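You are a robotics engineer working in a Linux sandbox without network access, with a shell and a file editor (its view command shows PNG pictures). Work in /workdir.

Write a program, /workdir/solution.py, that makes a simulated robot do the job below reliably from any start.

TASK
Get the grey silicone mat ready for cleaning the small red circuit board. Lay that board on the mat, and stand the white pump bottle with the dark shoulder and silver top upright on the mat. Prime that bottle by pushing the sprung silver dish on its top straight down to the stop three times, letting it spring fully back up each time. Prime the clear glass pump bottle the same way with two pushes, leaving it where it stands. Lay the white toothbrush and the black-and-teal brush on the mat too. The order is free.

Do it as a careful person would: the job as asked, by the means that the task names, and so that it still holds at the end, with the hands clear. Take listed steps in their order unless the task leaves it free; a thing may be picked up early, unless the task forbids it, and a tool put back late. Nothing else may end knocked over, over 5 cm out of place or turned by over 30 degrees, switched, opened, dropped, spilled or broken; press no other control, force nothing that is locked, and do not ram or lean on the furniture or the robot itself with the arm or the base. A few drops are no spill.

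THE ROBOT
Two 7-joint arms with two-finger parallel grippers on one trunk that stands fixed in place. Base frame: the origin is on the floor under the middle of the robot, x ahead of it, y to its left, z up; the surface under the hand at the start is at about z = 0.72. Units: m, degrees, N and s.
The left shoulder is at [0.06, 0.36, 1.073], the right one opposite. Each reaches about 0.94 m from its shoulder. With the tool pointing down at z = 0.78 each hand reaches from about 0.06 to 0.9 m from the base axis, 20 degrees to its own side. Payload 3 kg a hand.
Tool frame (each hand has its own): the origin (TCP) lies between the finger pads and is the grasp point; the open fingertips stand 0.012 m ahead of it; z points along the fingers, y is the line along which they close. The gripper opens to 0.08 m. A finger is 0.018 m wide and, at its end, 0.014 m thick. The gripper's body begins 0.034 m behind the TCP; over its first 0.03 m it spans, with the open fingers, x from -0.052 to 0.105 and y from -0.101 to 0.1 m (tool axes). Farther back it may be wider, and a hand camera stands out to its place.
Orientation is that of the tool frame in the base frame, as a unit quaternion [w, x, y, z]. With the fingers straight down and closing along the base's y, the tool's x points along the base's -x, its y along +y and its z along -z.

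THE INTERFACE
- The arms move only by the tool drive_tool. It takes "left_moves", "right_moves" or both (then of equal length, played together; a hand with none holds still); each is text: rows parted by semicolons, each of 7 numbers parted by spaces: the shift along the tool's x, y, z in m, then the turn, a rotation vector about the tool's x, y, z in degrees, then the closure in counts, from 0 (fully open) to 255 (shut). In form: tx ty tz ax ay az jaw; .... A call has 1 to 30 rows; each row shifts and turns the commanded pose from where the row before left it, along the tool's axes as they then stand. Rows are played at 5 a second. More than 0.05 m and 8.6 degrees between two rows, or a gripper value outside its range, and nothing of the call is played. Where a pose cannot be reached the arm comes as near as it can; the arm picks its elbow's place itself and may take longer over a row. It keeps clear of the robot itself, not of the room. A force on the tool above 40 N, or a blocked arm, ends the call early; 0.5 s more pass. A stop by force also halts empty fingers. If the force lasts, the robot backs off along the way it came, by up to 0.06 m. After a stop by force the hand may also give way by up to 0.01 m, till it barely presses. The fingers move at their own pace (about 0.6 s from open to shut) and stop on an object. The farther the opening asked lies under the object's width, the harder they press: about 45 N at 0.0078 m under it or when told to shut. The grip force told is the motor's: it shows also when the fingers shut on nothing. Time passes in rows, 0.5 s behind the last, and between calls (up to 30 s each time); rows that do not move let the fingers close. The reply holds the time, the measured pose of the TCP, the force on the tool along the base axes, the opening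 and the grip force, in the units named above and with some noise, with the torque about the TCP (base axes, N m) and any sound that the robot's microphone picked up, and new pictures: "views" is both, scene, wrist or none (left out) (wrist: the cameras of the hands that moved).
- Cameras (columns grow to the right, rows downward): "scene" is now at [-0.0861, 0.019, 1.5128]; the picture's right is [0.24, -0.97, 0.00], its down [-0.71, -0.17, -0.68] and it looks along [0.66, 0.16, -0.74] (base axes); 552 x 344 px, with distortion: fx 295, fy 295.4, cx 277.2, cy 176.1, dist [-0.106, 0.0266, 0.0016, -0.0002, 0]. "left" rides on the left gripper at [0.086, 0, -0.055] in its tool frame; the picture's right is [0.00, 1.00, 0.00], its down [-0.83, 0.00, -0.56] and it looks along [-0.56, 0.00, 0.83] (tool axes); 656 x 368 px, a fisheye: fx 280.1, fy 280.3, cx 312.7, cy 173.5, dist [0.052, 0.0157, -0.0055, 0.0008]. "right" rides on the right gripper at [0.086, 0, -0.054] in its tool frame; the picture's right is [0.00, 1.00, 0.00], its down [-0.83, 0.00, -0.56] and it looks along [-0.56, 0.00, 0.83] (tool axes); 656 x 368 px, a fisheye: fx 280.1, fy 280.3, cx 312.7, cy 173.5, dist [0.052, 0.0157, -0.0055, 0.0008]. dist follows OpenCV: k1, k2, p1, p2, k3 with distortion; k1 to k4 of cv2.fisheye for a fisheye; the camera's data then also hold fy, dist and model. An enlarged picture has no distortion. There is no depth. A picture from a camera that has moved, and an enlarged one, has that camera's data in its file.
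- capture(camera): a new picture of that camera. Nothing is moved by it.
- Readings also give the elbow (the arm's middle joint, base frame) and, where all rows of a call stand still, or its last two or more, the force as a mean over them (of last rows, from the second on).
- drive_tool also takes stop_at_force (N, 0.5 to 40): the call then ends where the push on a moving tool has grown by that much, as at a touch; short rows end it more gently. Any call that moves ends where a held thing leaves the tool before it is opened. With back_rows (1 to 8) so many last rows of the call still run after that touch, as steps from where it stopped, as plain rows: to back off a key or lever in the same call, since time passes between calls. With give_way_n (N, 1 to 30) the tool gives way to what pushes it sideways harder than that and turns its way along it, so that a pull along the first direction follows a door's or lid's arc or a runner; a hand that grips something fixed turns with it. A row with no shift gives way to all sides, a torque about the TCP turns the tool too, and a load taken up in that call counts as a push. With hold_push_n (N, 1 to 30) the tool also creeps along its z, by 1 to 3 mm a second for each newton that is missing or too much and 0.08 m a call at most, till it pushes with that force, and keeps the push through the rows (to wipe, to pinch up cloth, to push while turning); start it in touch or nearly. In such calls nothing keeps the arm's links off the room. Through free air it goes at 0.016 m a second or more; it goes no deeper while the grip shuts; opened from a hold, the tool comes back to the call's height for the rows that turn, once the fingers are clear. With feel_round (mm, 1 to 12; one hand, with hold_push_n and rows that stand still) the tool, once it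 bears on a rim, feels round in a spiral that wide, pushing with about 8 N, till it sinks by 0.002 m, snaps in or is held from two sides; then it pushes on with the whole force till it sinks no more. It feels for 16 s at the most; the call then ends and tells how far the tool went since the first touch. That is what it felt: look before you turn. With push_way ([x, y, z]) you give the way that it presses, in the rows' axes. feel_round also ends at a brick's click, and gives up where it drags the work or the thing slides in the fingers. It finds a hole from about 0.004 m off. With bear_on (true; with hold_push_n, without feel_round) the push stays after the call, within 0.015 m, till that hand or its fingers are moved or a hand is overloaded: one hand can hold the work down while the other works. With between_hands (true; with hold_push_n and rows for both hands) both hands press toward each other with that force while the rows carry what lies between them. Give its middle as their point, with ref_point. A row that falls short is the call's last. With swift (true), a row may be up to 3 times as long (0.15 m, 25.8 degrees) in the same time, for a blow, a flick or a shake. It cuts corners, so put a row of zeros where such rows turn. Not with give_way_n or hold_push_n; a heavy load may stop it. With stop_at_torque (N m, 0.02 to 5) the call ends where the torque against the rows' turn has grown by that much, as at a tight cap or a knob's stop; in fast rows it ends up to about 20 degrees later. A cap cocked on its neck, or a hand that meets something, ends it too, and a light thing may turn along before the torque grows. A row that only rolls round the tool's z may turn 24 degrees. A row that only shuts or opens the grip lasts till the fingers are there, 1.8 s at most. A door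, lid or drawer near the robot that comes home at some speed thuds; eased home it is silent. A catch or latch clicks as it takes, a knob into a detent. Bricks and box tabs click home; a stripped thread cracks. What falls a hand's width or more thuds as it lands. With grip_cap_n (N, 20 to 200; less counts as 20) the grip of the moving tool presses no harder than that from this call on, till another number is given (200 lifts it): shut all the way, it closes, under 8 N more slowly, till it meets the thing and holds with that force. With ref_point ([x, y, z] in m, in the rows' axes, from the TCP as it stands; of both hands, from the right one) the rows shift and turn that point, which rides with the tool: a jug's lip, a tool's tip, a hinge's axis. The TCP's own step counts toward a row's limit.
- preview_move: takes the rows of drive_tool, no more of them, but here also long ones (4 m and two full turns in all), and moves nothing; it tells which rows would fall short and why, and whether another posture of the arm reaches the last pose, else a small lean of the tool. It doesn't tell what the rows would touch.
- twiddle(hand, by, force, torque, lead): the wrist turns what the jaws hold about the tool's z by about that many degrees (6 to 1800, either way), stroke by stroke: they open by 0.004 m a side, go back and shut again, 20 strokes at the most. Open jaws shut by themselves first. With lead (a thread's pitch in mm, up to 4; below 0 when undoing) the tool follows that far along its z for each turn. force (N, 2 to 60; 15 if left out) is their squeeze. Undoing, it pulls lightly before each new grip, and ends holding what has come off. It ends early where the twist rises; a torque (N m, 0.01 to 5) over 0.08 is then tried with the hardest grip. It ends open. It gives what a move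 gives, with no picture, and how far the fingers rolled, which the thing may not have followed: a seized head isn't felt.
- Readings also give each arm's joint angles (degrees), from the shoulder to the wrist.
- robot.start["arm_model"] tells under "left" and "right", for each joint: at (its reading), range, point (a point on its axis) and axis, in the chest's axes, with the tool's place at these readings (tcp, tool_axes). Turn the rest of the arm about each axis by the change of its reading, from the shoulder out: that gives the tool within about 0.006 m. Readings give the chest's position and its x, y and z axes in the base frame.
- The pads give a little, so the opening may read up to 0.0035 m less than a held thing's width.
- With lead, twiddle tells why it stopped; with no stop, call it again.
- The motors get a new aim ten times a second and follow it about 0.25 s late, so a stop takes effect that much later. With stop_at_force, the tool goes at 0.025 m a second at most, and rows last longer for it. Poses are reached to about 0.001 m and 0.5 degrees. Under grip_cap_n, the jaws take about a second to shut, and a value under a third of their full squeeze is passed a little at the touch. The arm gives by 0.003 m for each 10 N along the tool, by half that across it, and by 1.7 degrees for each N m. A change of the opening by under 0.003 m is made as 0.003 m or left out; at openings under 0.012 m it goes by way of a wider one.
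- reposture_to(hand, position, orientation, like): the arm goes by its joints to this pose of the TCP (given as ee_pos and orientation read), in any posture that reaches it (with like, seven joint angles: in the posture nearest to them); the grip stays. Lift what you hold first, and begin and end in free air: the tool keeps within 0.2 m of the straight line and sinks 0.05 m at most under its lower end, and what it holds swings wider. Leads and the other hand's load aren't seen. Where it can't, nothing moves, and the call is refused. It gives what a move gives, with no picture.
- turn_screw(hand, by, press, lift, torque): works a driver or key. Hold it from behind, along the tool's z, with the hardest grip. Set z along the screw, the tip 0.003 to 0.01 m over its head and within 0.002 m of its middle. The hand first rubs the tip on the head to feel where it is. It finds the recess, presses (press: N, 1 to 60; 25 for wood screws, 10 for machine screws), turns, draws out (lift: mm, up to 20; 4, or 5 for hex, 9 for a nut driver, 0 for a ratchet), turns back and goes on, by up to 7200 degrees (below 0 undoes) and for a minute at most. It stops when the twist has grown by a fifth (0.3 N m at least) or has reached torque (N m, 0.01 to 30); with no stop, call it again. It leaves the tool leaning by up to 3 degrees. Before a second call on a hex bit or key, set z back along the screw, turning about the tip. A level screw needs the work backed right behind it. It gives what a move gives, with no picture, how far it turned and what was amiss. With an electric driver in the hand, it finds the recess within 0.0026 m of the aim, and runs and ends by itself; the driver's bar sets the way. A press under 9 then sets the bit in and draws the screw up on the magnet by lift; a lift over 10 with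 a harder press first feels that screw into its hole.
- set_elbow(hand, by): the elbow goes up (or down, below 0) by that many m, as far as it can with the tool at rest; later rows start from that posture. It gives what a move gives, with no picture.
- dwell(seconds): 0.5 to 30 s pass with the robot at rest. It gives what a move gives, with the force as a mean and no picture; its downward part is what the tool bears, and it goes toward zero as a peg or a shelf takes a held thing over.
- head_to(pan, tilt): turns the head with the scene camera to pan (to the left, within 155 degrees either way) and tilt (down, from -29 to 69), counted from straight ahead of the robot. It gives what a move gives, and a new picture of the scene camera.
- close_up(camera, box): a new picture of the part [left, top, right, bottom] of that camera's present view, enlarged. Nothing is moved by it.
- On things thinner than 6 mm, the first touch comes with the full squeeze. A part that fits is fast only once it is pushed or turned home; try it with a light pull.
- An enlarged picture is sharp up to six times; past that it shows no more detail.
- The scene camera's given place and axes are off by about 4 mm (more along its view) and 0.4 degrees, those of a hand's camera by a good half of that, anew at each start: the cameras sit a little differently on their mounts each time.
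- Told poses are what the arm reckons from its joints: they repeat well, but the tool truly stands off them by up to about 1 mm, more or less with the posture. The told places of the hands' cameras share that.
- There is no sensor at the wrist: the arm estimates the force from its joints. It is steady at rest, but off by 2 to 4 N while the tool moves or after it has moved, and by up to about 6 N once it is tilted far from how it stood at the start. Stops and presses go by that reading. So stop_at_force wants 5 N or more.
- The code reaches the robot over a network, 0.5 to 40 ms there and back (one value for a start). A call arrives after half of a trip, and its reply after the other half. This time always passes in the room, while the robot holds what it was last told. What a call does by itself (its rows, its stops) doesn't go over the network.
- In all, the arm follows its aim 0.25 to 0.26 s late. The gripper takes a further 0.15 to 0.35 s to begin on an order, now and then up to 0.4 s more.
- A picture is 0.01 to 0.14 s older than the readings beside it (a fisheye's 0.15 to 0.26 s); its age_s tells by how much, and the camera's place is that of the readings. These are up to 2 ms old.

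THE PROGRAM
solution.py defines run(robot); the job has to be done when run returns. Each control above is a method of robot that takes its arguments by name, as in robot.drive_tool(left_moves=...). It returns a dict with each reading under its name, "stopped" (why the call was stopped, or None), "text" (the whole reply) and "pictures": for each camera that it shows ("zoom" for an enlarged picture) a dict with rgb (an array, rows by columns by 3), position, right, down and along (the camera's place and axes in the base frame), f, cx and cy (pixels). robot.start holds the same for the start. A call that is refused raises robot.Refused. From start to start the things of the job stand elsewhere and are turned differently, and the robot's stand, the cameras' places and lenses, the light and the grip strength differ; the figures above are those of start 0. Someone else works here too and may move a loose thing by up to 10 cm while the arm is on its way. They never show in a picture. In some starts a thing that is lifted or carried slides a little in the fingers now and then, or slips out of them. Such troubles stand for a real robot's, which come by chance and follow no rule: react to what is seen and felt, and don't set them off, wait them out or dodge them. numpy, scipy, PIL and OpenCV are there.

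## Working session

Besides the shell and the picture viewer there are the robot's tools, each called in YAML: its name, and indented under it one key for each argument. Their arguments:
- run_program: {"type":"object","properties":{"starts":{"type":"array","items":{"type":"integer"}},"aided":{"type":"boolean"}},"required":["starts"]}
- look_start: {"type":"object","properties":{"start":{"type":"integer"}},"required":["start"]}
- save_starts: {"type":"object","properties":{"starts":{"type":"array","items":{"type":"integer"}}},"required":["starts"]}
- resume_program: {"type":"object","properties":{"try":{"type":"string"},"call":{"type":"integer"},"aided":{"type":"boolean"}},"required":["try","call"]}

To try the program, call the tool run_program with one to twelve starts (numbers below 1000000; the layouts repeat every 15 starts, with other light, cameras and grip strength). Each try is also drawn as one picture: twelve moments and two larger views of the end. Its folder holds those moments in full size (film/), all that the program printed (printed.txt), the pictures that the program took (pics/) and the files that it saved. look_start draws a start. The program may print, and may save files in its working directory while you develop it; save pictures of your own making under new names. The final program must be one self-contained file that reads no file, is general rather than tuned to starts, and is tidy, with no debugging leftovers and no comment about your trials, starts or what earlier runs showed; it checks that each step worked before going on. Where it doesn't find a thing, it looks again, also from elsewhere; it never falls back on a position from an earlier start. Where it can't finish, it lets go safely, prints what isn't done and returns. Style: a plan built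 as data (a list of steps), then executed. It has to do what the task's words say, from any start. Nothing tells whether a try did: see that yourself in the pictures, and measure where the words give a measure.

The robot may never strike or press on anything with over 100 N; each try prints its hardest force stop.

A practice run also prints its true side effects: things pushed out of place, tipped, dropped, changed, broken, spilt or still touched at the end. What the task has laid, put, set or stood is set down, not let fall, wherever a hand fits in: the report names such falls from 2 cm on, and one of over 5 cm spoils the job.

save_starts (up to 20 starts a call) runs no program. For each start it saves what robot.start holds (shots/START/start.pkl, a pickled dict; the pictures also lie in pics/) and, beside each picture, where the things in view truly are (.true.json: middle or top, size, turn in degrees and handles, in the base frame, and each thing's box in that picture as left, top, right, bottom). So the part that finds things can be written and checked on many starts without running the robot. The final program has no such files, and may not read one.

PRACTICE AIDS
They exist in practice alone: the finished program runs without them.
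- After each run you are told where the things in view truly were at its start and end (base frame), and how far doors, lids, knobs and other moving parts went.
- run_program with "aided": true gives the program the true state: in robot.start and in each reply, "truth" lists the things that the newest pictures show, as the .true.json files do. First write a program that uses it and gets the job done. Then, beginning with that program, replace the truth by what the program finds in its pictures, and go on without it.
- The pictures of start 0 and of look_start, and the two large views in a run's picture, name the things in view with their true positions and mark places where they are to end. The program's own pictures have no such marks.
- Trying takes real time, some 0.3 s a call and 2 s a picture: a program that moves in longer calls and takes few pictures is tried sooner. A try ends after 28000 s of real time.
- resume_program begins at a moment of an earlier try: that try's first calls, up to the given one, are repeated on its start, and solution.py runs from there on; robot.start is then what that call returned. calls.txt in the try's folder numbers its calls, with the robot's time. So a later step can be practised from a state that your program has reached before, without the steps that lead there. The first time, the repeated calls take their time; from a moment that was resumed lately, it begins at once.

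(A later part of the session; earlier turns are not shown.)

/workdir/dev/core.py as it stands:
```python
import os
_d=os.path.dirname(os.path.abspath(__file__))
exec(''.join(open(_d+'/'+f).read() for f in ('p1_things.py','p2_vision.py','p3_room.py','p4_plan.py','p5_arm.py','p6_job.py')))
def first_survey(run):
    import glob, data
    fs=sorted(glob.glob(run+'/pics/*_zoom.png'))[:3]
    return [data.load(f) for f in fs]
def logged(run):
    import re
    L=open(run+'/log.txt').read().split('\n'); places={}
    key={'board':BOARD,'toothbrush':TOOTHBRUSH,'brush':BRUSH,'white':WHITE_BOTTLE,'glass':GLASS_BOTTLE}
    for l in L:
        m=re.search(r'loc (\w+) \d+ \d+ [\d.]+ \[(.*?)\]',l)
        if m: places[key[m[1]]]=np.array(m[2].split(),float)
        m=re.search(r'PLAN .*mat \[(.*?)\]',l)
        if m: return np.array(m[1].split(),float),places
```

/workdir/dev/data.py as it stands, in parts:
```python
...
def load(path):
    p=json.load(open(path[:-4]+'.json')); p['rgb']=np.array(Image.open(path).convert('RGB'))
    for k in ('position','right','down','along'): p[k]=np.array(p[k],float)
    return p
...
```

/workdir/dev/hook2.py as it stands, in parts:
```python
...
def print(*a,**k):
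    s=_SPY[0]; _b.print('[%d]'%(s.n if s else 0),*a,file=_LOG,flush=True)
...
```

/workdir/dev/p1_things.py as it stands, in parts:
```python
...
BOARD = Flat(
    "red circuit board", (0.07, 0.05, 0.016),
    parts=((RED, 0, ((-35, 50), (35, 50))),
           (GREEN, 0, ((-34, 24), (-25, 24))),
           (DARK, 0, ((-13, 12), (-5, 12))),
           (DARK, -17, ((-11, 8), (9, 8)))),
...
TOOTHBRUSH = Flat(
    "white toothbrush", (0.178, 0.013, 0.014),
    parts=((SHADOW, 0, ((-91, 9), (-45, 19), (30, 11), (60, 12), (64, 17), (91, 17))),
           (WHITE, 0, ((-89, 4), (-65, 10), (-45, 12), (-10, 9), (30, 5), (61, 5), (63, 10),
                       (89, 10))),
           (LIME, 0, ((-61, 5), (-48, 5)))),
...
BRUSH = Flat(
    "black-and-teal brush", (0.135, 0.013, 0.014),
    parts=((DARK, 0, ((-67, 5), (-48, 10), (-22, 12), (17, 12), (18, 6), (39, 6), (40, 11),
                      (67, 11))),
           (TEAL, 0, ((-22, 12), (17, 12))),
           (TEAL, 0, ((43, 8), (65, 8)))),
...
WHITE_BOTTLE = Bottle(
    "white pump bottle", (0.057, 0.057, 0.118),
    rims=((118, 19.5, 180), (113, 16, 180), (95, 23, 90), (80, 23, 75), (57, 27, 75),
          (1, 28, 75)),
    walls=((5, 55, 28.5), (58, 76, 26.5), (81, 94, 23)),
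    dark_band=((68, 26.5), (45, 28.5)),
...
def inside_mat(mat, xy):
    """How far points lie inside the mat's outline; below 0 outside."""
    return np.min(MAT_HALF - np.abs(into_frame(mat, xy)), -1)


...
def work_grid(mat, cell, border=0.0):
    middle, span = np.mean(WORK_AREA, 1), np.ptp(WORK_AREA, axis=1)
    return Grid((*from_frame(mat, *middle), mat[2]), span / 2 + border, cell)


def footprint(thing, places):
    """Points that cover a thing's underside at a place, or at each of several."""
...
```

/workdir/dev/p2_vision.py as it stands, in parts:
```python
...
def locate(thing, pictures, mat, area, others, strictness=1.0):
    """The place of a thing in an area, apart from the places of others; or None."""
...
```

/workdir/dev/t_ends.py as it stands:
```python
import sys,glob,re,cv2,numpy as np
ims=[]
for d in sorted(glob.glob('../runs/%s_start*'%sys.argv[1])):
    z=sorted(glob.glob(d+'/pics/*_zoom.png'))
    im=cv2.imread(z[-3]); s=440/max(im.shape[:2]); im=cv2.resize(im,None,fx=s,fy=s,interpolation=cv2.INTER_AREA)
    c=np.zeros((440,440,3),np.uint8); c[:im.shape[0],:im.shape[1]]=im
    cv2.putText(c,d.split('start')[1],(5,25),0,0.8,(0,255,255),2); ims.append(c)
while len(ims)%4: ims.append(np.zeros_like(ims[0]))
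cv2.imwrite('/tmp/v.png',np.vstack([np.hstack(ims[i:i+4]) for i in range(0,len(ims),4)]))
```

run_program:
  starts: [202,203,204,205,206,207,208,209]
  aided: false

```text
start 202: the program ran to its end; ended at 374 s after 159 calls; force stops 0; side effects: none; picture: runs/017_start202/film.png
truly, at the start (base frame, m): charger board middle [0.495, -0.003, 0.728], turned 48.0 degrees; silicone work mat middle [0.651, -0.426, 0.722], turned -90.0 degrees; alcohol pump bottle middle [0.739, 0.148, 0.766], turned 147.0 degrees; pump bottle dish middle [0.739, 0.148, 0.835], slid to -0.0 (shut 0.0, open 0.006); glass dispenser dish middle [0.785, -0.185, 0.841], slid to -0.0 (shut 0.0, open 0.006); cleaning toothbrush middle [0.664, 0.321, 0.727], turned -176.0 degrees; detail brush middle [0.478, 0.262, 0.727], turned -59.0 degrees; video microscope middle [0.521, -0.534, 1.011], slid to -0.0 (shut -0.02, open 0.02); video cable middle [0.611, -0.532, 1.161]; focus knob middle [0.638, -0.511, 0.993], turned to -0.3 degrees (shut -180.0, open 180.0); zoom ring middle [0.513, -0.529, 0.943], turned to 0.0 degrees (shut 0.0, open 120.0); camera power lead middle [0.559, -0.577, 1.089]; ring light lead middle [0.59, -0.494, 0.902]; microscope head arm middle [0.673, -0.486, 0.951], turned to -0.0 degrees (shut -35.0, open 35.0); microscope boom link middle [0.775, -0.437, 0.95], turned to -0.0 degrees (shut -18.0, open 4.0); ring light knob middle [0.483, -0.559, 0.867], turned to 180.0 degrees (shut 0.0, open 270.0)
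truly, at the end (base frame, m): charger board middle [0.589, -0.209, 0.731], turned 45.0 degrees; silicone work mat middle [0.651, -0.426, 0.722], turned -90.0 degrees; alcohol pump bottle middle [0.519, -0.172, 0.77], turned 147.0 degrees; pump bottle dish middle [0.519, -0.172, 0.838], slid to -0.0 (shut 0.0, open 0.006); glass dispenser dish middle [0.785, -0.185, 0.841], slid to -0.0 (shut 0.0, open 0.006); cleaning toothbrush middle [0.558, -0.112, 0.73], turned -180.0 degrees; detail brush middle [0.477, -0.282, 0.73], turned -90.0 degrees; video cable middle [0.611, -0.532, 1.161]; camera power lead middle [0.559, -0.577, 1.089]; video microscope middle [0.521, -0.534, 1.011], slid to -0.0 (shut -0.02, open 0.02); zoom ring middle [0.513, -0.529, 0.943], turned to 0.0 degrees (shut 0.0, open 120.0)
truly, parts that move: pump bottle dish slides from 0 (shut) to 6 (open) mm: -0 at the start, -0 to 6 on the way, -0 at the end; glass dispenser dish slides from 0 (shut) to 6 (open) mm: -0 at the start, -0 to 6 on the way, -0 at the end; video microscope slides from -20 (shut) to 20 (open) mm: -0 at the start, -0 to -0 on the way, -0 at the end; focus knob turns from -180 (shut) to 180 (open) degrees: -0.3 at the start, -0.3 to -0.3 on the way, -0.3 at the end; zoom ring turns from 0 (shut) to 120 (open) degrees: 0 at the start, 0 to 0 on the way, 0 at the end; microscope head arm turns from -35 (shut) to 35 (open) degrees: -0 at the start, -0 to -0 on the way, -0 at the end; microscope boom link turns from -18 (shut) to 4 (open) degrees: -0 at the start, -0 to -0 on the way, -0 at the end; ring light knob turns from 0 (shut) to 270 (open) degrees: 180 at the start, 180 to 180 on the way, 180 at the end
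Now: push the dish of the glass pump bottle 2 time(s) with the right hand.
Now: put the red circuit board at (0.59, -0.22) with the right hand.
Planning anew: the red circuit board has slipped out of the fingers.
Now: put the red circuit board at (0.59, -0.21) with the right hand.
Now: put the black-and-teal brush at (0.48, -0.28) with the left hand.
Now: put the white toothbrush at (0.56, -0.11) with the left hand.
Now: put the white pump bottle at (0.52, -0.17) with the left hand.
Now: push the dish of the white pump bottle 3 time(s) with the left hand.
The mat is ready.

start 203: the program ran to its end; ended at 336 s after 144 calls; force stops 0; side effects: none; picture: runs/017_start203/film.png
truly, at the start (base frame, m): charger board middle [0.638, 0.106, 0.728], turned 80.0 degrees; silicone work mat middle [0.651, -0.426, 0.722], turned -90.0 degrees; alcohol pump bottle middle [0.74, 0.099, 0.766], turned -92.0 degrees; pump bottle dish middle [0.74, 0.099, 0.835], slid to -0.0 (shut 0.0, open 0.006); glass dispenser dish middle [0.785, -0.185, 0.841], slid to -0.0 (shut 0.0, open 0.006); cleaning toothbrush middle [0.617, 0.043, 0.727], turned -179.0 degrees; detail brush middle [0.579, 0.403, 0.727], turned 165.0 degrees; video cable middle [0.611, -0.532, 1.161]; focus knob middle [0.638, -0.511, 0.993], turned to -0.3 degrees (shut -180.0, open 180.0); video microscope middle [0.521, -0.534, 1.011], slid to -0.0 (shut -0.02, open 0.02); camera power lead middle [0.559, -0.577, 1.089]; microscope head arm middle [0.673, -0.486, 0.951], turned to -0.0 degrees (shut -35.0, open 35.0); head lock knob middle [0.7, -0.517, 0.994], turned to 0.0 degrees (shut 0.0, open 180.0); ring light lead middle [0.59, -0.494, 0.902]; zoom ring middle [0.513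, -0.529, 0.943], turned to 0.0 degrees (shut 0.0, open 120.0); microscope boom link middle [0.775, -0.437, 0.95], turned to -0.0 degrees (shut -18.0, open 4.0)
truly, at the end (base frame, m): charger board middle [0.564, -0.126, 0.731], turned -1.0 degrees; silicone work mat middle [0.651, -0.426, 0.722], turned -90.0 degrees; alcohol pump bottle middle [0.661, -0.136, 0.77], turned -93.0 degrees; pump bottle dish middle [0.661, -0.136, 0.838], slid to -0.0 (shut 0.0, open 0.006); glass dispenser dish middle [0.785, -0.185, 0.841], slid to -0.0 (shut 0.0, open 0.006); cleaning toothbrush middle [0.481, -0.327, 0.73], turned -90.0 degrees; detail brush middle [0.542, -0.196, 0.73], turned 150.0 degrees; video cable middle [0.611, -0.532, 1.161]; camera power lead middle [0.559, -0.577, 1.089]; video microscope middle [0.521, -0.534, 1.011], slid to -0.0 (shut -0.02, open 0.02)
truly, parts that move: pump bottle dish slides from 0 (shut) to 6 (open) mm: -0 at the start, -0 to 6 on the way, -0 at the end; glass dispenser dish slides from 0 (shut) to 6 (open) mm: -0 at the start, -0 to 6 on the way, -0 at the end; focus knob turns from -180 (shut) to 180 (open) degrees: -0.3 at the start, -0.3 to -0.3 on the way, -0.3 at the end; video microscope slides from -20 (shut) to 20 (open) mm: -0 at the start, -0 to -0 on the way, -0 at the end; microscope head arm turns from -35 (shut) to 35 (open) degrees: -0 at the start, -0 to -0 on the way, -0 at the end; head lock knob turns from 0 (shut) to 180 (open) degrees: 0 at the start, 0 to 0 on the way, 0 at the end; zoom ring turns from 0 (shut) to 120 (open) degrees: 0 at the start, 0 to 0 on the way, 0 at the end; microscope boom link turns from -18 (shut) to 4 (open) degrees: -0 at the start, -0 to -0 on the way, -0 at the end
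Now: push the dish of the glass pump bottle 2 time(s) with the right hand.
Now: put the black-and-teal brush at (0.54, -0.20) with the left hand.
Now: put the white pump bottle at (0.66, -0.14) with the left hand.
Now: put the red circuit board at (0.56, -0.13) with the right hand.
Now: put the white toothbrush at (0.48, -0.33) with the right hand.
Now: push the dish of the white pump bottle 3 time(s) with the right hand.
The mat is ready.

start 204: the program ran to its end; ended at 387 s after 160 calls; force stops 0; side effects: none; picture: runs/017_start204/film.png
truly, at the start (base frame, m): charger board middle [0.381, 0.03, 0.728], turned 87.0 degrees; silicone work mat middle [0.451, -0.626, 0.722], turned -90.0 degrees; alcohol pump bottle middle [0.564, -0.124, 0.766], turned -164.0 degrees; pump bottle dish middle [0.564, -0.124, 0.835], slid to -0.0 (shut 0.0, open 0.006); glass dispenser dish middle [0.585, -0.385, 0.841], slid to -0.0 (shut 0.0, open 0.006); cleaning toothbrush middle [0.477, 0.039, 0.727], turned -64.0 degrees; detail brush middle [0.275, -0.042, 0.727], turned -80.0 degrees; air hose middle [0.752, 0.049, 0.986]; pump bottle pump cap middle [0.564, -0.124, 0.811], turned -164.0 degrees; video cable middle [0.412, -0.732, 1.161]; focus knob middle [0.438, -0.711, 0.993], turned to -0.3 degrees (shut -180.0, open 180.0); video microscope middle [0.321, -0.734, 1.011], slid to -0.0 (shut -0.02, open 0.02); microscope head arm middle [0.473, -0.686, 0.951], turned to -0.0 degrees (shut -35.0, open 35.0); head lock knob middle [0.5, -0.717, 0.994], turned to 0.0 degrees (shut 0.0, open 180.0); camera power lead middle [0.36, -0.777, 1.089]; ring light lead middle [0.391, -0.694, 0.902]
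truly, at the end (base frame, m): charger board middle [0.441, -0.382, 0.731], turned 15.0 degrees; silicone work mat middle [0.451, -0.626, 0.722], turned -90.0 degrees; alcohol pump bottle middle [0.377, -0.32, 0.77], turned -164.0 degrees; pump bottle dish middle [0.377, -0.32, 0.838], slid to -0.0 (shut 0.0, open 0.006); glass dispenser dish middle [0.585, -0.385, 0.841], slid to -0.0 (shut 0.0, open 0.006); cleaning toothbrush middle [0.28, -0.388, 0.73], turned -90.0 degrees; detail brush middle [0.34, -0.37, 0.73], turned -75.0 degrees; video cable middle [0.412, -0.732, 1.161]; camera power lead middle [0.36, -0.777, 1.089]
truly, parts that move: pump bottle dish slides from 0 (shut) to 6 (open) mm: -0 at the start, -0 to 6 on the way, -0 at the end; glass dispenser dish slides from 0 (shut) to 6 (open) mm: -0 at the start, -0 to 6 on the way, -0 at the end; focus knob turns from -180 (shut) to 180 (open) degrees: -0.3 at the start, -0.3 to -0.3 on the way, -0.3 at the end; video microscope slides from -20 (shut) to 20 (open) mm: -0 at the start, -0 to -0 on the way, -0 at the end; microscope head arm turns from -35 (shut) to 35 (open) degrees: -0 at the start, -0 to -0 on the way, -0 at the end; head lock knob turns from 0 (shut) to 180 (open) degrees: 0 at the start, 0 to 0 on the way, 0 at the end; voltage knob turns from 0 (shut) to 270 (open) degrees: 0 at the start, 0 to 0 on the way, 0 at the end; air up key slides from 0 (shut) to 2 (open) mm: -0 at the start, -0 to -0 on the way, -0 at the end
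Now: push the dish of the glass pump bottle 2 time(s) with the right hand.
Now: put the white toothbrush at (0.28, -0.39) with the left hand.
Planning anew: the white toothbrush has slipped out of the fingers.
Now: put the white toothbrush at (0.28, -0.39) with the left hand.
Now: put the red circuit board at (0.44, -0.38) with the right hand.
Now: put the black-and-teal brush at (0.34, -0.37) with the left hand.
Now: put the white pump bottle at (0.38, -0.32) with the left hand.
Now: push the dish of the white pump bottle 3 time(s) with the left hand.
The mat is ready.

start 205: the program ran to its end; ended at 323 s after 141 calls; force stops 0; side effects: none; picture: runs/017_start205/film.png
truly, at the start (base frame, m): charger board middle [0.575, 0.093, 0.728], turned 51.0 degrees; silicone work mat middle [0.651, -0.426, 0.722], turned -90.0 degrees; alcohol pump bottle middle [0.756, 0.144, 0.766], turned -11.0 degrees; pump bottle dish middle [0.756, 0.144, 0.835], slid to -0.0 (shut 0.0, open 0.006); glass dispenser dish middle [0.785, -0.185, 0.841], slid to -0.0 (shut 0.0, open 0.006); cleaning toothbrush middle [0.519, 0.267, 0.727], turned 161.0 degrees; detail brush middle [0.617, 0.41, 0.727], turned -46.0 degrees; focus knob middle [0.638, -0.511, 0.993], turned to -0.3 degrees (shut -180.0, open 180.0); video cable middle [0.611, -0.532, 1.161]; video microscope middle [0.521, -0.534, 1.011], slid to -0.0 (shut -0.02, open 0.02); microscope head arm middle [0.673, -0.486, 0.951], turned to -0.0 degrees (shut -35.0, open 35.0); ring light lead middle [0.59, -0.494, 0.902]; zoom ring middle [0.513, -0.529, 0.943], turned to 0.0 degrees (shut 0.0, open 120.0); head lock knob middle [0.7, -0.517, 0.994], turned to 0.0 degrees (shut 0.0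, open 180.0); camera power lead middle [0.559, -0.577, 1.089]; microscope boom link middle [0.775, -0.437, 0.95], turned to -0.0 degrees (shut -18.0, open 4.0)
truly, at the end (base frame, m): charger board middle [0.593, -0.225, 0.731], turned 45.0 degrees; silicone work mat middle [0.651, -0.426, 0.722], turned -90.0 degrees; alcohol pump bottle middle [0.532, -0.186, 0.77], turned -11.0 degrees; pump bottle dish middle [0.532, -0.186, 0.838], slid to -0.0 (shut 0.0, open 0.006); glass dispenser dish middle [0.785, -0.185, 0.841], slid to -0.0 (shut 0.0, open 0.006); cleaning toothbrush middle [0.483, -0.225, 0.73], turned 90.0 degrees; detail brush middle [0.593, -0.146, 0.73], turned -30.0 degrees; video cable middle [0.611, -0.532, 1.161]; camera power lead middle [0.559, -0.577, 1.089]; video microscope middle [0.521, -0.534, 1.011], slid to -0.0 (shut -0.02, open 0.02); zoom ring middle [0.513, -0.529, 0.943], turned to 0.0 degrees (shut 0.0, open 120.0)
truly, parts that move: pump bottle dish slides from 0 (shut) to 6 (open) mm: -0 at the start, -0 to 6 on the way, -0 at the end; glass dispenser dish slides from 0 (shut) to 6 (open) mm: -0 at the start, -0 to 6 on the way, -0 at the end; focus knob turns from -180 (shut) to 180 (open) degrees: -0.3 at the start, -0.3 to -0.3 on the way, -0.3 at the end; video microscope slides from -20 (shut) to 20 (open) mm: -0 at the start, -0 to -0 on the way, -0 at the end; microscope head arm turns from -35 (shut) to 35 (open) degrees: -0 at the start, -0 to -0 on the way, -0 at the end; zoom ring turns from 0 (shut) to 120 (open) degrees: 0 at the start, 0 to 0 on the way, 0 at the end; head lock knob turns from 0 (shut) to 180 (open) degrees: 0 at the start, 0 to 0 on the way, 0 at the end; microscope boom link turns from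 -18 (shut) to 4 (open) degrees: -0 at the start, -0 to -0 on the way, -0 at the end
Now: push the dish of the glass pump bottle 2 time(s) with the right hand.
Now: put the red circuit board at (0.59, -0.23) with the right hand.
Now: put the white toothbrush at (0.48, -0.23) with the left hand.
Now: put the black-and-teal brush at (0.59, -0.15) with the left hand.
Now: put the white pump bottle at (0.53, -0.19) with the left hand.
Now: push the dish of the white pump bottle 3 time(s) with the left hand.
The mat is ready.

start 206: the program ran to its end; ended at 362 s after 158 calls; force stops 0; side effects: none; picture: runs/017_start206/film.png
truly, at the start (base frame, m): charger board middle [0.526, 0.033, 0.728], turned 170.0 degrees; silicone work mat middle [0.651, -0.426, 0.722], turned -90.0 degrees; alcohol pump bottle middle [0.748, 0.143, 0.766], turned 170.0 degrees; pump bottle dish middle [0.748, 0.143, 0.835], slid to -0.0 (shut 0.0, open 0.006); glass dispenser dish middle [0.785, -0.185, 0.841], slid to -0.0 (shut 0.0, open 0.006); cleaning toothbrush middle [0.545, 0.277, 0.727], turned -88.0 degrees; detail brush middle [0.642, 0.331, 0.727], turned 161.0 degrees; pump bottle pump cap middle [0.748, 0.143, 0.811], turned 170.0 degrees; lint-free wipe middle [0.756, 0.451, 0.791], its own corners [[0.7, 0.516, 0.791], [0.705, 0.381, 0.791], [0.812, 0.385, 0.791], [0.808, 0.52, 0.791]], 100% lying open; sealed wipe pack middle [0.754, 0.453, 0.774], turned -90.0 degrees; air hose middle [0.952, 0.249, 0.986]; sealed wipe pack middle [0.754, 0.454, 0.741], turned -90.0 degrees; video microscope middle [0.521, -0.534, 1.011], slid to -0.0 (shut -0.02, open 0.02); wipe tray middle [0.754, 0.454, 0.741], turned -90.0 degrees; ring light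 lead middle [0.59, -0.494, 0.902]; focus knob middle [0.638, -0.511, 0.993], turned to -0.3 degrees (shut -180.0, open 180.0)
truly, at the end (base frame, m): charger board middle [0.591, -0.218, 0.731], turned 180.0 degrees; silicone work mat middle [0.651, -0.426, 0.722], turned -90.0 degrees; alcohol pump bottle middle [0.659, -0.137, 0.77], turned 170.0 degrees; pump bottle dish middle [0.659, -0.137, 0.838], slid to -0.0 (shut 0.0, open 0.006); glass dispenser dish middle [0.785, -0.185, 0.841], slid to -0.0 (shut 0.0, open 0.006); cleaning toothbrush middle [0.481, -0.253, 0.73], turned -91.0 degrees; detail brush middle [0.539, -0.125, 0.73], turned 164.0 degrees; video cable middle [0.611, -0.532, 1.161]; camera power lead middle [0.559, -0.577, 1.089]; video microscope middle [0.521, -0.534, 1.011], slid to -0.0 (shut -0.02, open 0.02); zoom ring middle [0.513, -0.529, 0.943], turned to 0.0 degrees (shut 0.0, open 120.0)
truly, parts that move: pump bottle dish slides from 0 (shut) to 6 (open) mm: -0 at the start, -0 to 6 on the way, -0 at the end; glass dispenser dish slides from 0 (shut) to 6 (open) mm: -0 at the start, -0 to 6 on the way, -0 at the end; video microscope slides from -20 (shut) to 20 (open) mm: -0 at the start, -0 to -0 on the way, -0 at the end; focus knob turns from -180 (shut) to 180 (open) degrees: -0.3 at the start, -0.3 to -0.3 on the way, -0.3 at the end; zoom ring turns from 0 (shut) to 120 (open) degrees: 0 at the start, 0 to 0 on the way, 0 at the end; microscope boom turns from -4 (shut) to 18 (open) degrees: 0 at the start, 0 to 0 on the way, 0 at the end; microscope elbow turns from -40 (shut) to 6 (open) degrees: 0 at the start, 0 to 0 on the way, 0 at the end; elbow lock knob turns from 0 (shut) to 180 (open) degrees: 0 at the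 start, 0 to 0 on the way, 0 at the end
Now: push the dish of the glass pump bottle 2 time(s) with the right hand.
Now: put the red circuit board at (0.59, -0.22) with the right hand.
Now: put the white toothbrush at (0.48, -0.31) with the left hand.
Planning anew: the fingers didn't close on the white toothbrush.
Now: put the white toothbrush at (0.48, -0.26) with the left hand.
Now: put the black-and-teal brush at (0.54, -0.13) with the left hand.
Now: put the white pump bottle at (0.66, -0.14) with the left hand.
Now: push the dish of the white pump bottle 3 time(s) with the right hand.
The mat is ready.

start 207: the program ran to its end; ended at 398 s after 169 calls; force stops 0; side effects: none; picture: runs/017_start207/film.png
truly, at the start (base frame, m): charger board middle [0.279, -0.107, 0.728], turned -101.0 degrees; silicone work mat middle [0.451, -0.526, 0.722], turned -90.0 degrees; alcohol pump bottle middle [0.502, -0.03, 0.766], turned -57.0 degrees; pump bottle dish middle [0.502, -0.03, 0.835], slid to -0.0 (shut 0.0, open 0.006); glass dispenser dish middle [0.585, -0.285, 0.841], slid to -0.0 (shut 0.0, open 0.006); cleaning toothbrush middle [0.361, 0.123, 0.727], turned 78.0 degrees; detail brush middle [0.292, 0.062, 0.727], turned -110.0 degrees; focus knob middle [0.441, -0.615, 0.993], turned to -4.7 degrees (shut -180.0, open 180.0); microscope head arm middle [0.476, -0.59, 0.951], turned to 0.0 degrees (shut -35.0, open 35.0); head lock knob middle [0.503, -0.62, 0.994], turned to 0.0 degrees (shut 0.0, open 180.0); microscope boom link middle [0.578, -0.54, 0.95], turned to 0.0 degrees (shut -18.0, open 4.0); video cable middle [0.415, -0.644, 1.159]; ring light lead middle [0.394, -0.599, 0.902]; video microscope middle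 [0.324, -0.639, 1.011], slid to -0.0005 (shut -0.02, open 0.02); camera power lead middle [0.363, -0.682, 1.089]; zoom ring middle [0.316, -0.634, 0.942], turned to 0.0 degrees (shut 0.0, open 120.0)
truly, at the end (base frame, m): charger board middle [0.345, -0.264, 0.731], turned -90.0 degrees; silicone work mat middle [0.451, -0.526, 0.722], turned -90.0 degrees; alcohol pump bottle middle [0.361, -0.356, 0.77], turned -57.0 degrees; pump bottle dish middle [0.361, -0.356, 0.838], slid to -0.0 (shut 0.0, open 0.006); glass dispenser dish middle [0.585, -0.285, 0.841], slid to -0.0 (shut 0.0, open 0.006); cleaning toothbrush middle [0.353, -0.205, 0.73], turned 179.0 degrees; detail brush middle [0.452, -0.285, 0.73], turned -121.0 degrees; video cable middle [0.416, -0.637, 1.16]; camera power lead middle [0.364, -0.683, 1.089]; video microscope middle [0.325, -0.64, 1.011], slid to -0.0006 (shut -0.02, open 0.02); focus knob middle [0.442, -0.616, 0.993], turned to -5.2 degrees (shut -180.0, open 180.0); head lock knob middle [0.504, -0.622, 0.994], turned to 0.0 degrees (shut 0.0, open 180.0); microscope head arm middle [0.477, -0.591, 0.951], turned to 0.0 degrees (shut -35.0, open 35.0)
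truly, parts that move: pump bottle dish slides from 0 (shut) to 6 (open) mm: -0 at the start, -0 to 6 on the way, -0 at the end; glass dispenser dish slides from 0 (shut) to 6 (open) mm: -0 at the start, -0 to 6 on the way, -0 at the end; focus knob turns from -180 (shut) to 180 (open) degrees: -4.7 at the start, -5.2 to -4.7 on the way, -5.2 at the end; microscope head arm turns from -35 (shut) to 35 (open) degrees: 0 at the start, 0 to 0 on the way, 0 at the end; head lock knob turns from 0 (shut) to 180 (open) degrees: 0 at the start, 0 to 0 on the way, 0 at the end; microscope boom link turns from -18 (shut) to 4 (open) degrees: 0 at the start, 0 to 0 on the way, 0 at the end; video microscope slides from -20 (shut) to 20 (open) mm: -0.5 at the start, -0.6 to -0.5 on the way, -0.6 at the end; zoom ring turns from 0 (shut) to 120 (open) degrees: 0 at the start, 0 to 0 on the way, 0 at the end
Now: push the dish of the glass pump bottle 2 time(s) with the right hand.
Now: put the red circuit board at (0.34, -0.26) with the left hand.
Now: put the black-and-teal brush at (0.27, -0.29) with the left hand.
Planning anew: the way of the black-and-teal brush is out of reach.
Now: put the white toothbrush at (0.27, -0.39) with the left hand.
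Planning anew: the way of the white toothbrush is out of reach.
Now: put the black-and-teal brush at (0.45, -0.29) with the right hand.
Now: put the white toothbrush at (0.26, -0.29) with the left hand.
Planning anew: the way of the white toothbrush is out of reach.
Now: put the white toothbrush at (0.35, -0.20) with the left hand.
Now: put the white pump bottle at (0.36, -0.36) with the left hand.
Now: push the dish of the white pump bottle 3 time(s) with the left hand.
The mat is ready.

start 208: the program ran to its end; ended at 383 s after 159 calls; force stops 0; side effects: none; picture: runs/017_start208/film.png
truly, at the start (base frame, m): charger board middle [0.676, 0.079, 0.728], turned 136.0 degrees; silicone work mat middle [0.651, -0.426, 0.722], turned -90.0 degrees; alcohol pump bottle middle [0.768, 0.167, 0.766], turned -11.0 degrees; pump bottle dish middle [0.768, 0.167, 0.835], slid to -0.0 (shut 0.0, open 0.006); glass dispenser dish middle [0.785, -0.185, 0.841], slid to -0.0 (shut 0.0, open 0.006); cleaning toothbrush middle [0.53, 0.231, 0.727], turned -76.0 degrees; detail brush middle [0.595, 0.385, 0.727], turned -173.0 degrees; pump bottle pump cap middle [0.768, 0.167, 0.811], turned -11.0 degrees; video microscope middle [0.521, -0.534, 1.011], slid to -0.0 (shut -0.02, open 0.02); zoom ring middle [0.513, -0.529, 0.943], turned to 0.0 degrees (shut 0.0, open 120.0); ring light lead middle [0.59, -0.494, 0.902]; focus knob middle [0.638, -0.511, 0.993], turned to -0.3 degrees (shut -180.0, open 180.0); microscope head arm middle [0.673, -0.486, 0.951], turned to -0.0 degrees (shut -35.0, open 35.0); video cable middle [0.611, -0.532, 1.161]; solder wire middle [0.65, -0.237, 0.725]; camera power lead middle [0.559, -0.577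, 1.089]
truly, at the end (base frame, m): charger board middle [0.652, -0.176, 0.731], turned 149.0 degrees; silicone work mat middle [0.651, -0.426, 0.722], turned -90.0 degrees; alcohol pump bottle middle [0.542, -0.195, 0.77], turned -12.0 degrees; pump bottle dish middle [0.542, -0.195, 0.838], slid to -0.0 (shut 0.0, open 0.006); glass dispenser dish middle [0.785, -0.185, 0.841], slid to -0.0 (shut 0.0, open 0.006); cleaning toothbrush middle [0.482, -0.245, 0.73], turned -91.0 degrees; detail brush middle [0.543, -0.125, 0.73], turned 164.0 degrees; video cable middle [0.611, -0.532, 1.161]; camera power lead middle [0.559, -0.577, 1.089]; video microscope middle [0.521, -0.534, 1.011], slid to -0.0 (shut -0.02, open 0.02)
truly, parts that move: pump bottle dish slides from 0 (shut) to 6 (open) mm: -0 at the start, -0 to 6 on the way, -0 at the end; glass dispenser dish slides from 0 (shut) to 6 (open) mm: -0 at the start, -0 to 6 on the way, -0 at the end; video microscope slides from -20 (shut) to 20 (open) mm: -0 at the start, -0 to -0 on the way, -0 at the end; zoom ring turns from 0 (shut) to 120 (open) degrees: 0 at the start, 0 to 0 on the way, 0 at the end; focus knob turns from -180 (shut) to 180 (open) degrees: -0.3 at the start, -0.3 to -0.3 on the way, -0.3 at the end; microscope head arm turns from -35 (shut) to 35 (open) degrees: -0 at the start, -0 to -0 on the way, -0 at the end; microscope boom turns from -4 (shut) to 18 (open) degrees: 0 at the start, 0 to 0 on the way, 0 at the end; microscope elbow turns from -40 (shut) to 6 (open) degrees: 0 at the start, 0 to 0 on the way, 0 at the end
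Now: push the dish of the glass pump bottle 2 time(s) with the right hand.
Now: put the white toothbrush at (0.48, -0.25) with the left hand.
Planning anew: the fingers didn't get down beside the white toothbrush.
Now: put the white toothbrush at (0.48, -0.25) with the left hand.
Now: put the black-and-teal brush at (0.54, -0.13) with the left hand.
Now: put the white pump bottle at (0.54, -0.20) with the left hand.
Now: put the red circuit board at (0.65, -0.18) with the right hand.
Now: push the dish of the white pump bottle 3 time(s) with the left hand.
The mat is ready.

start 209: the program ran to its end; ended at 342 s after 145 calls; force stops 0; side effects: none; picture: runs/017_start209/film.png
truly, at the start (base frame, m): charger board middle [0.546, 0.036, 0.728], turned 54.0 degrees; silicone work mat middle [0.651, -0.426, 0.722], turned -90.0 degrees; alcohol pump bottle middle [0.705, 0.111, 0.766], turned -142.0 degrees; pump bottle dish middle [0.705, 0.111, 0.835], slid to -0.0 (shut 0.0, open 0.006); glass dispenser dish middle [0.785, -0.185, 0.841], slid to -0.0 (shut 0.0, open 0.006); cleaning toothbrush middle [0.538, 0.26, 0.727], turned -101.0 degrees; detail brush middle [0.534, 0.125, 0.727], turned -170.0 degrees; video cable middle [0.611, -0.532, 1.161]; focus knob middle [0.638, -0.511, 0.993], turned to -0.3 degrees (shut -180.0, open 180.0); video microscope middle [0.521, -0.534, 1.011], slid to -0.0 (shut -0.02, open 0.02); microscope head arm middle [0.673, -0.486, 0.951], turned to -0.0 degrees (shut -35.0, open 35.0); pump bottle pump cap middle [0.705, 0.111, 0.811], turned -142.0 degrees; ring light lead middle [0.59, -0.494, 0.902]; head lock knob middle [0.7, -0.517, 0.994], turned to 0.0 degrees (shut 0.0, open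 180.0); zoom ring middle [0.513, -0.529, 0.943], turned to 0.0 degrees (shut 0.0, open 120.0); microscope boom link middle [0.775, -0.437, 0.95], turned to -0.0 degrees (shut -18.0, open 4.0)
truly, at the end (base frame, m): charger board middle [0.588, -0.228, 0.731], turned 45.0 degrees; silicone work mat middle [0.651, -0.426, 0.722], turned -90.0 degrees; alcohol pump bottle middle [0.529, -0.187, 0.77], turned -142.0 degrees; pump bottle dish middle [0.529, -0.187, 0.838], slid to -0.0 (shut 0.0, open 0.006); glass dispenser dish middle [0.785, -0.185, 0.841], slid to -0.0 (shut 0.0, open 0.006); cleaning toothbrush middle [0.479, -0.255, 0.73], turned -90.0 degrees; detail brush middle [0.548, -0.117, 0.73], turned 180.0 degrees; video cable middle [0.611, -0.532, 1.161]; camera power lead middle [0.559, -0.577, 1.089]; video microscope middle [0.521, -0.534, 1.011], slid to -0.0 (shut -0.02, open 0.02); zoom ring middle [0.513, -0.529, 0.943], turned to 0.0 degrees (shut 0.0, open 120.0)
truly, parts that move: pump bottle dish slides from 0 (shut) to 6 (open) mm: -0 at the start, -0 to 6 on the way, -0 at the end; glass dispenser dish slides from 0 (shut) to 6 (open) mm: -0 at the start, -0 to 6 on the way, -0 at the end; focus knob turns from -180 (shut) to 180 (open) degrees: -0.3 at the start, -0.3 to -0.3 on the way, -0.3 at the end; video microscope slides from -20 (shut) to 20 (open) mm: -0 at the start, -0 to -0 on the way, -0 at the end; microscope head arm turns from -35 (shut) to 35 (open) degrees: -0 at the start, -0 to -0 on the way, -0 at the end; head lock knob turns from 0 (shut) to 180 (open) degrees: 0 at the start, 0 to 0 on the way, 0 at the end; zoom ring turns from 0 (shut) to 120 (open) degrees: 0 at the start, 0 to 0 on the way, 0 at the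 end; microscope boom link turns from -18 (shut) to 4 (open) degrees: -0 at the start, -0 to -0 on the way, -0 at the end
Now: push the dish of the glass pump bottle 2 time(s) with the right hand.
Now: put the red circuit board at (0.59, -0.23) with the right hand.
Now: put the white toothbrush at (0.48, -0.26) with the left hand.
Now: put the black-and-teal brush at (0.55, -0.12) with the right hand.
Now: put the white pump bottle at (0.53, -0.19) with the left hand.
Now: push the dish of the white pump bottle 3 time(s) with the left hand.
The mat is ready.
```

```bash
cd /workdir/dev; python3 t_ends.py 017; cat > t_after.py <<'E'
from core import *
import glob,data,sys
np.set_printoptions(suppress=True,precision=3)
def surveys(run):
    z=sorted(glob.glob(run+'/pics/*_zoom.png')); n=[int(f.split('/')[-1][:3]) for f in z]
    return [(n[i],[data.load(f) for f in z[i:i+3]]) for i in range(len(z)-2) if n[i+2]==n[i]+2]
for st,m in ((206,(.651,-.426)),(208,(.651,-.426))):
    for n,p in surveys('../runs/017_start%d'%st)[:4]:
        mat=np.array([*m,0.]); print(st,n,locate(TOOTHBRUSH,p,mat,work_grid(mat,0.003),{}))
E={202:((.651,-.426),(.589,-.209,45),(.519,-.172,0),(.558,-.112,180),(.477,-.282,-90)),
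203:((.651,-.426),(.564,-.126,-1),(.661,-.136,0),(.481,-.327,-90),(.542,-.196,150)),
204:((.451,-.626),(.441,-.382,15),(.377,-.32,0),(.28,-.388,-90),(.34,-.37,-75)),
205:((.651,-.426),(.593,-.225,45),(.532,-.186,0),(.483,-.225,90),(.593,-.146,-30)),
206:((.651,-.426),(.591,-.218,180),(.659,-.137,0),(.481,-.253,-91),(.539,-.125,164)),
207:((.451,-.526),(.345,-.264,-90),(.361,-.356,0),(.353,-.205,179),(.452,-.285,-121)),
208:((.651,-.426),(.652,-.176,149),(.542,-.195,0),(.482,-.245,-91),(.543,-.125,164)),
209:((.651,-.426),(.588,-.228,45),(.529,-.187,0),(.479,-.255,-90),(.548,-.117,180))}
for k,(m,*ps) in E.items():
    print(k,[int(1000*inside_mat(np.array([*m,0]),footprint(t,np.array(p,float))).min()) for t,p in zip((BOARD,WHITE_BOTTLE,TOOTHBRUSH,BRUSH),ps)])
E
python3 t_after.py; for d in ../runs/017_start*; do echo ${d##*t} $(awk '{printf "%s", substr($4,1,2)=="dr"?"d":substr($4,1,2)=="ca"?"C":substr($4,1,2)=="cl"?"z":"p"}' $d/calls.txt | sed -E 's/Czzz/ S /g; s/Czpd{5,7}([ C])/ push\1/g; s/Czpd{5,7}([ C])/ push\1/g; s/Czpd{8,}/ put/g; s/ d+ / /g'); done
```

```text
206 7 [  0.548   0.276 -88.   ]
206 57 [  0.546   0.274 -88.   ]
206 78 [  0.466   0.336 -83.   ]
206 103 [  0.484  -0.261 -90.   ]
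208 7 [  0.531   0.225 -76.   ]
208 50 [  0.48    0.283 -77.   ]
208 76 [  0.482  -0.252 -90.   ]
208 101 [  0.482  -0.251 -90.   ]
202 [90, 44, 22, 23]
203 [24, 31, 27, 33]
204 [72, 15, 23, 27]
205 [103, 57, 29, 30]
206 [108, 32, 25, 24]
207 [52, 86, 16, 47]
208 [60, 67, 26, 24]
209 [98, 54, 25, 33]
202 ddd S push push put S put S put S put S put S push push push S d
203 ddd S push push put S put S put S put S push push push S d
204 ddd S push push put S put S put S put S put S push push push S d
205 ddd S push push put S put S put S put S push push push S d
206 ddd S push push put S put S put S put S put S push push push S d
207 ddd S push push put S dCzpd S dCzpd S put S dddCzpd S put S put S push push push S d
208 ddd S push push push S put S put S put S put S push push push S d
209 ddd S push push put S put S put S put S push push push S d
```

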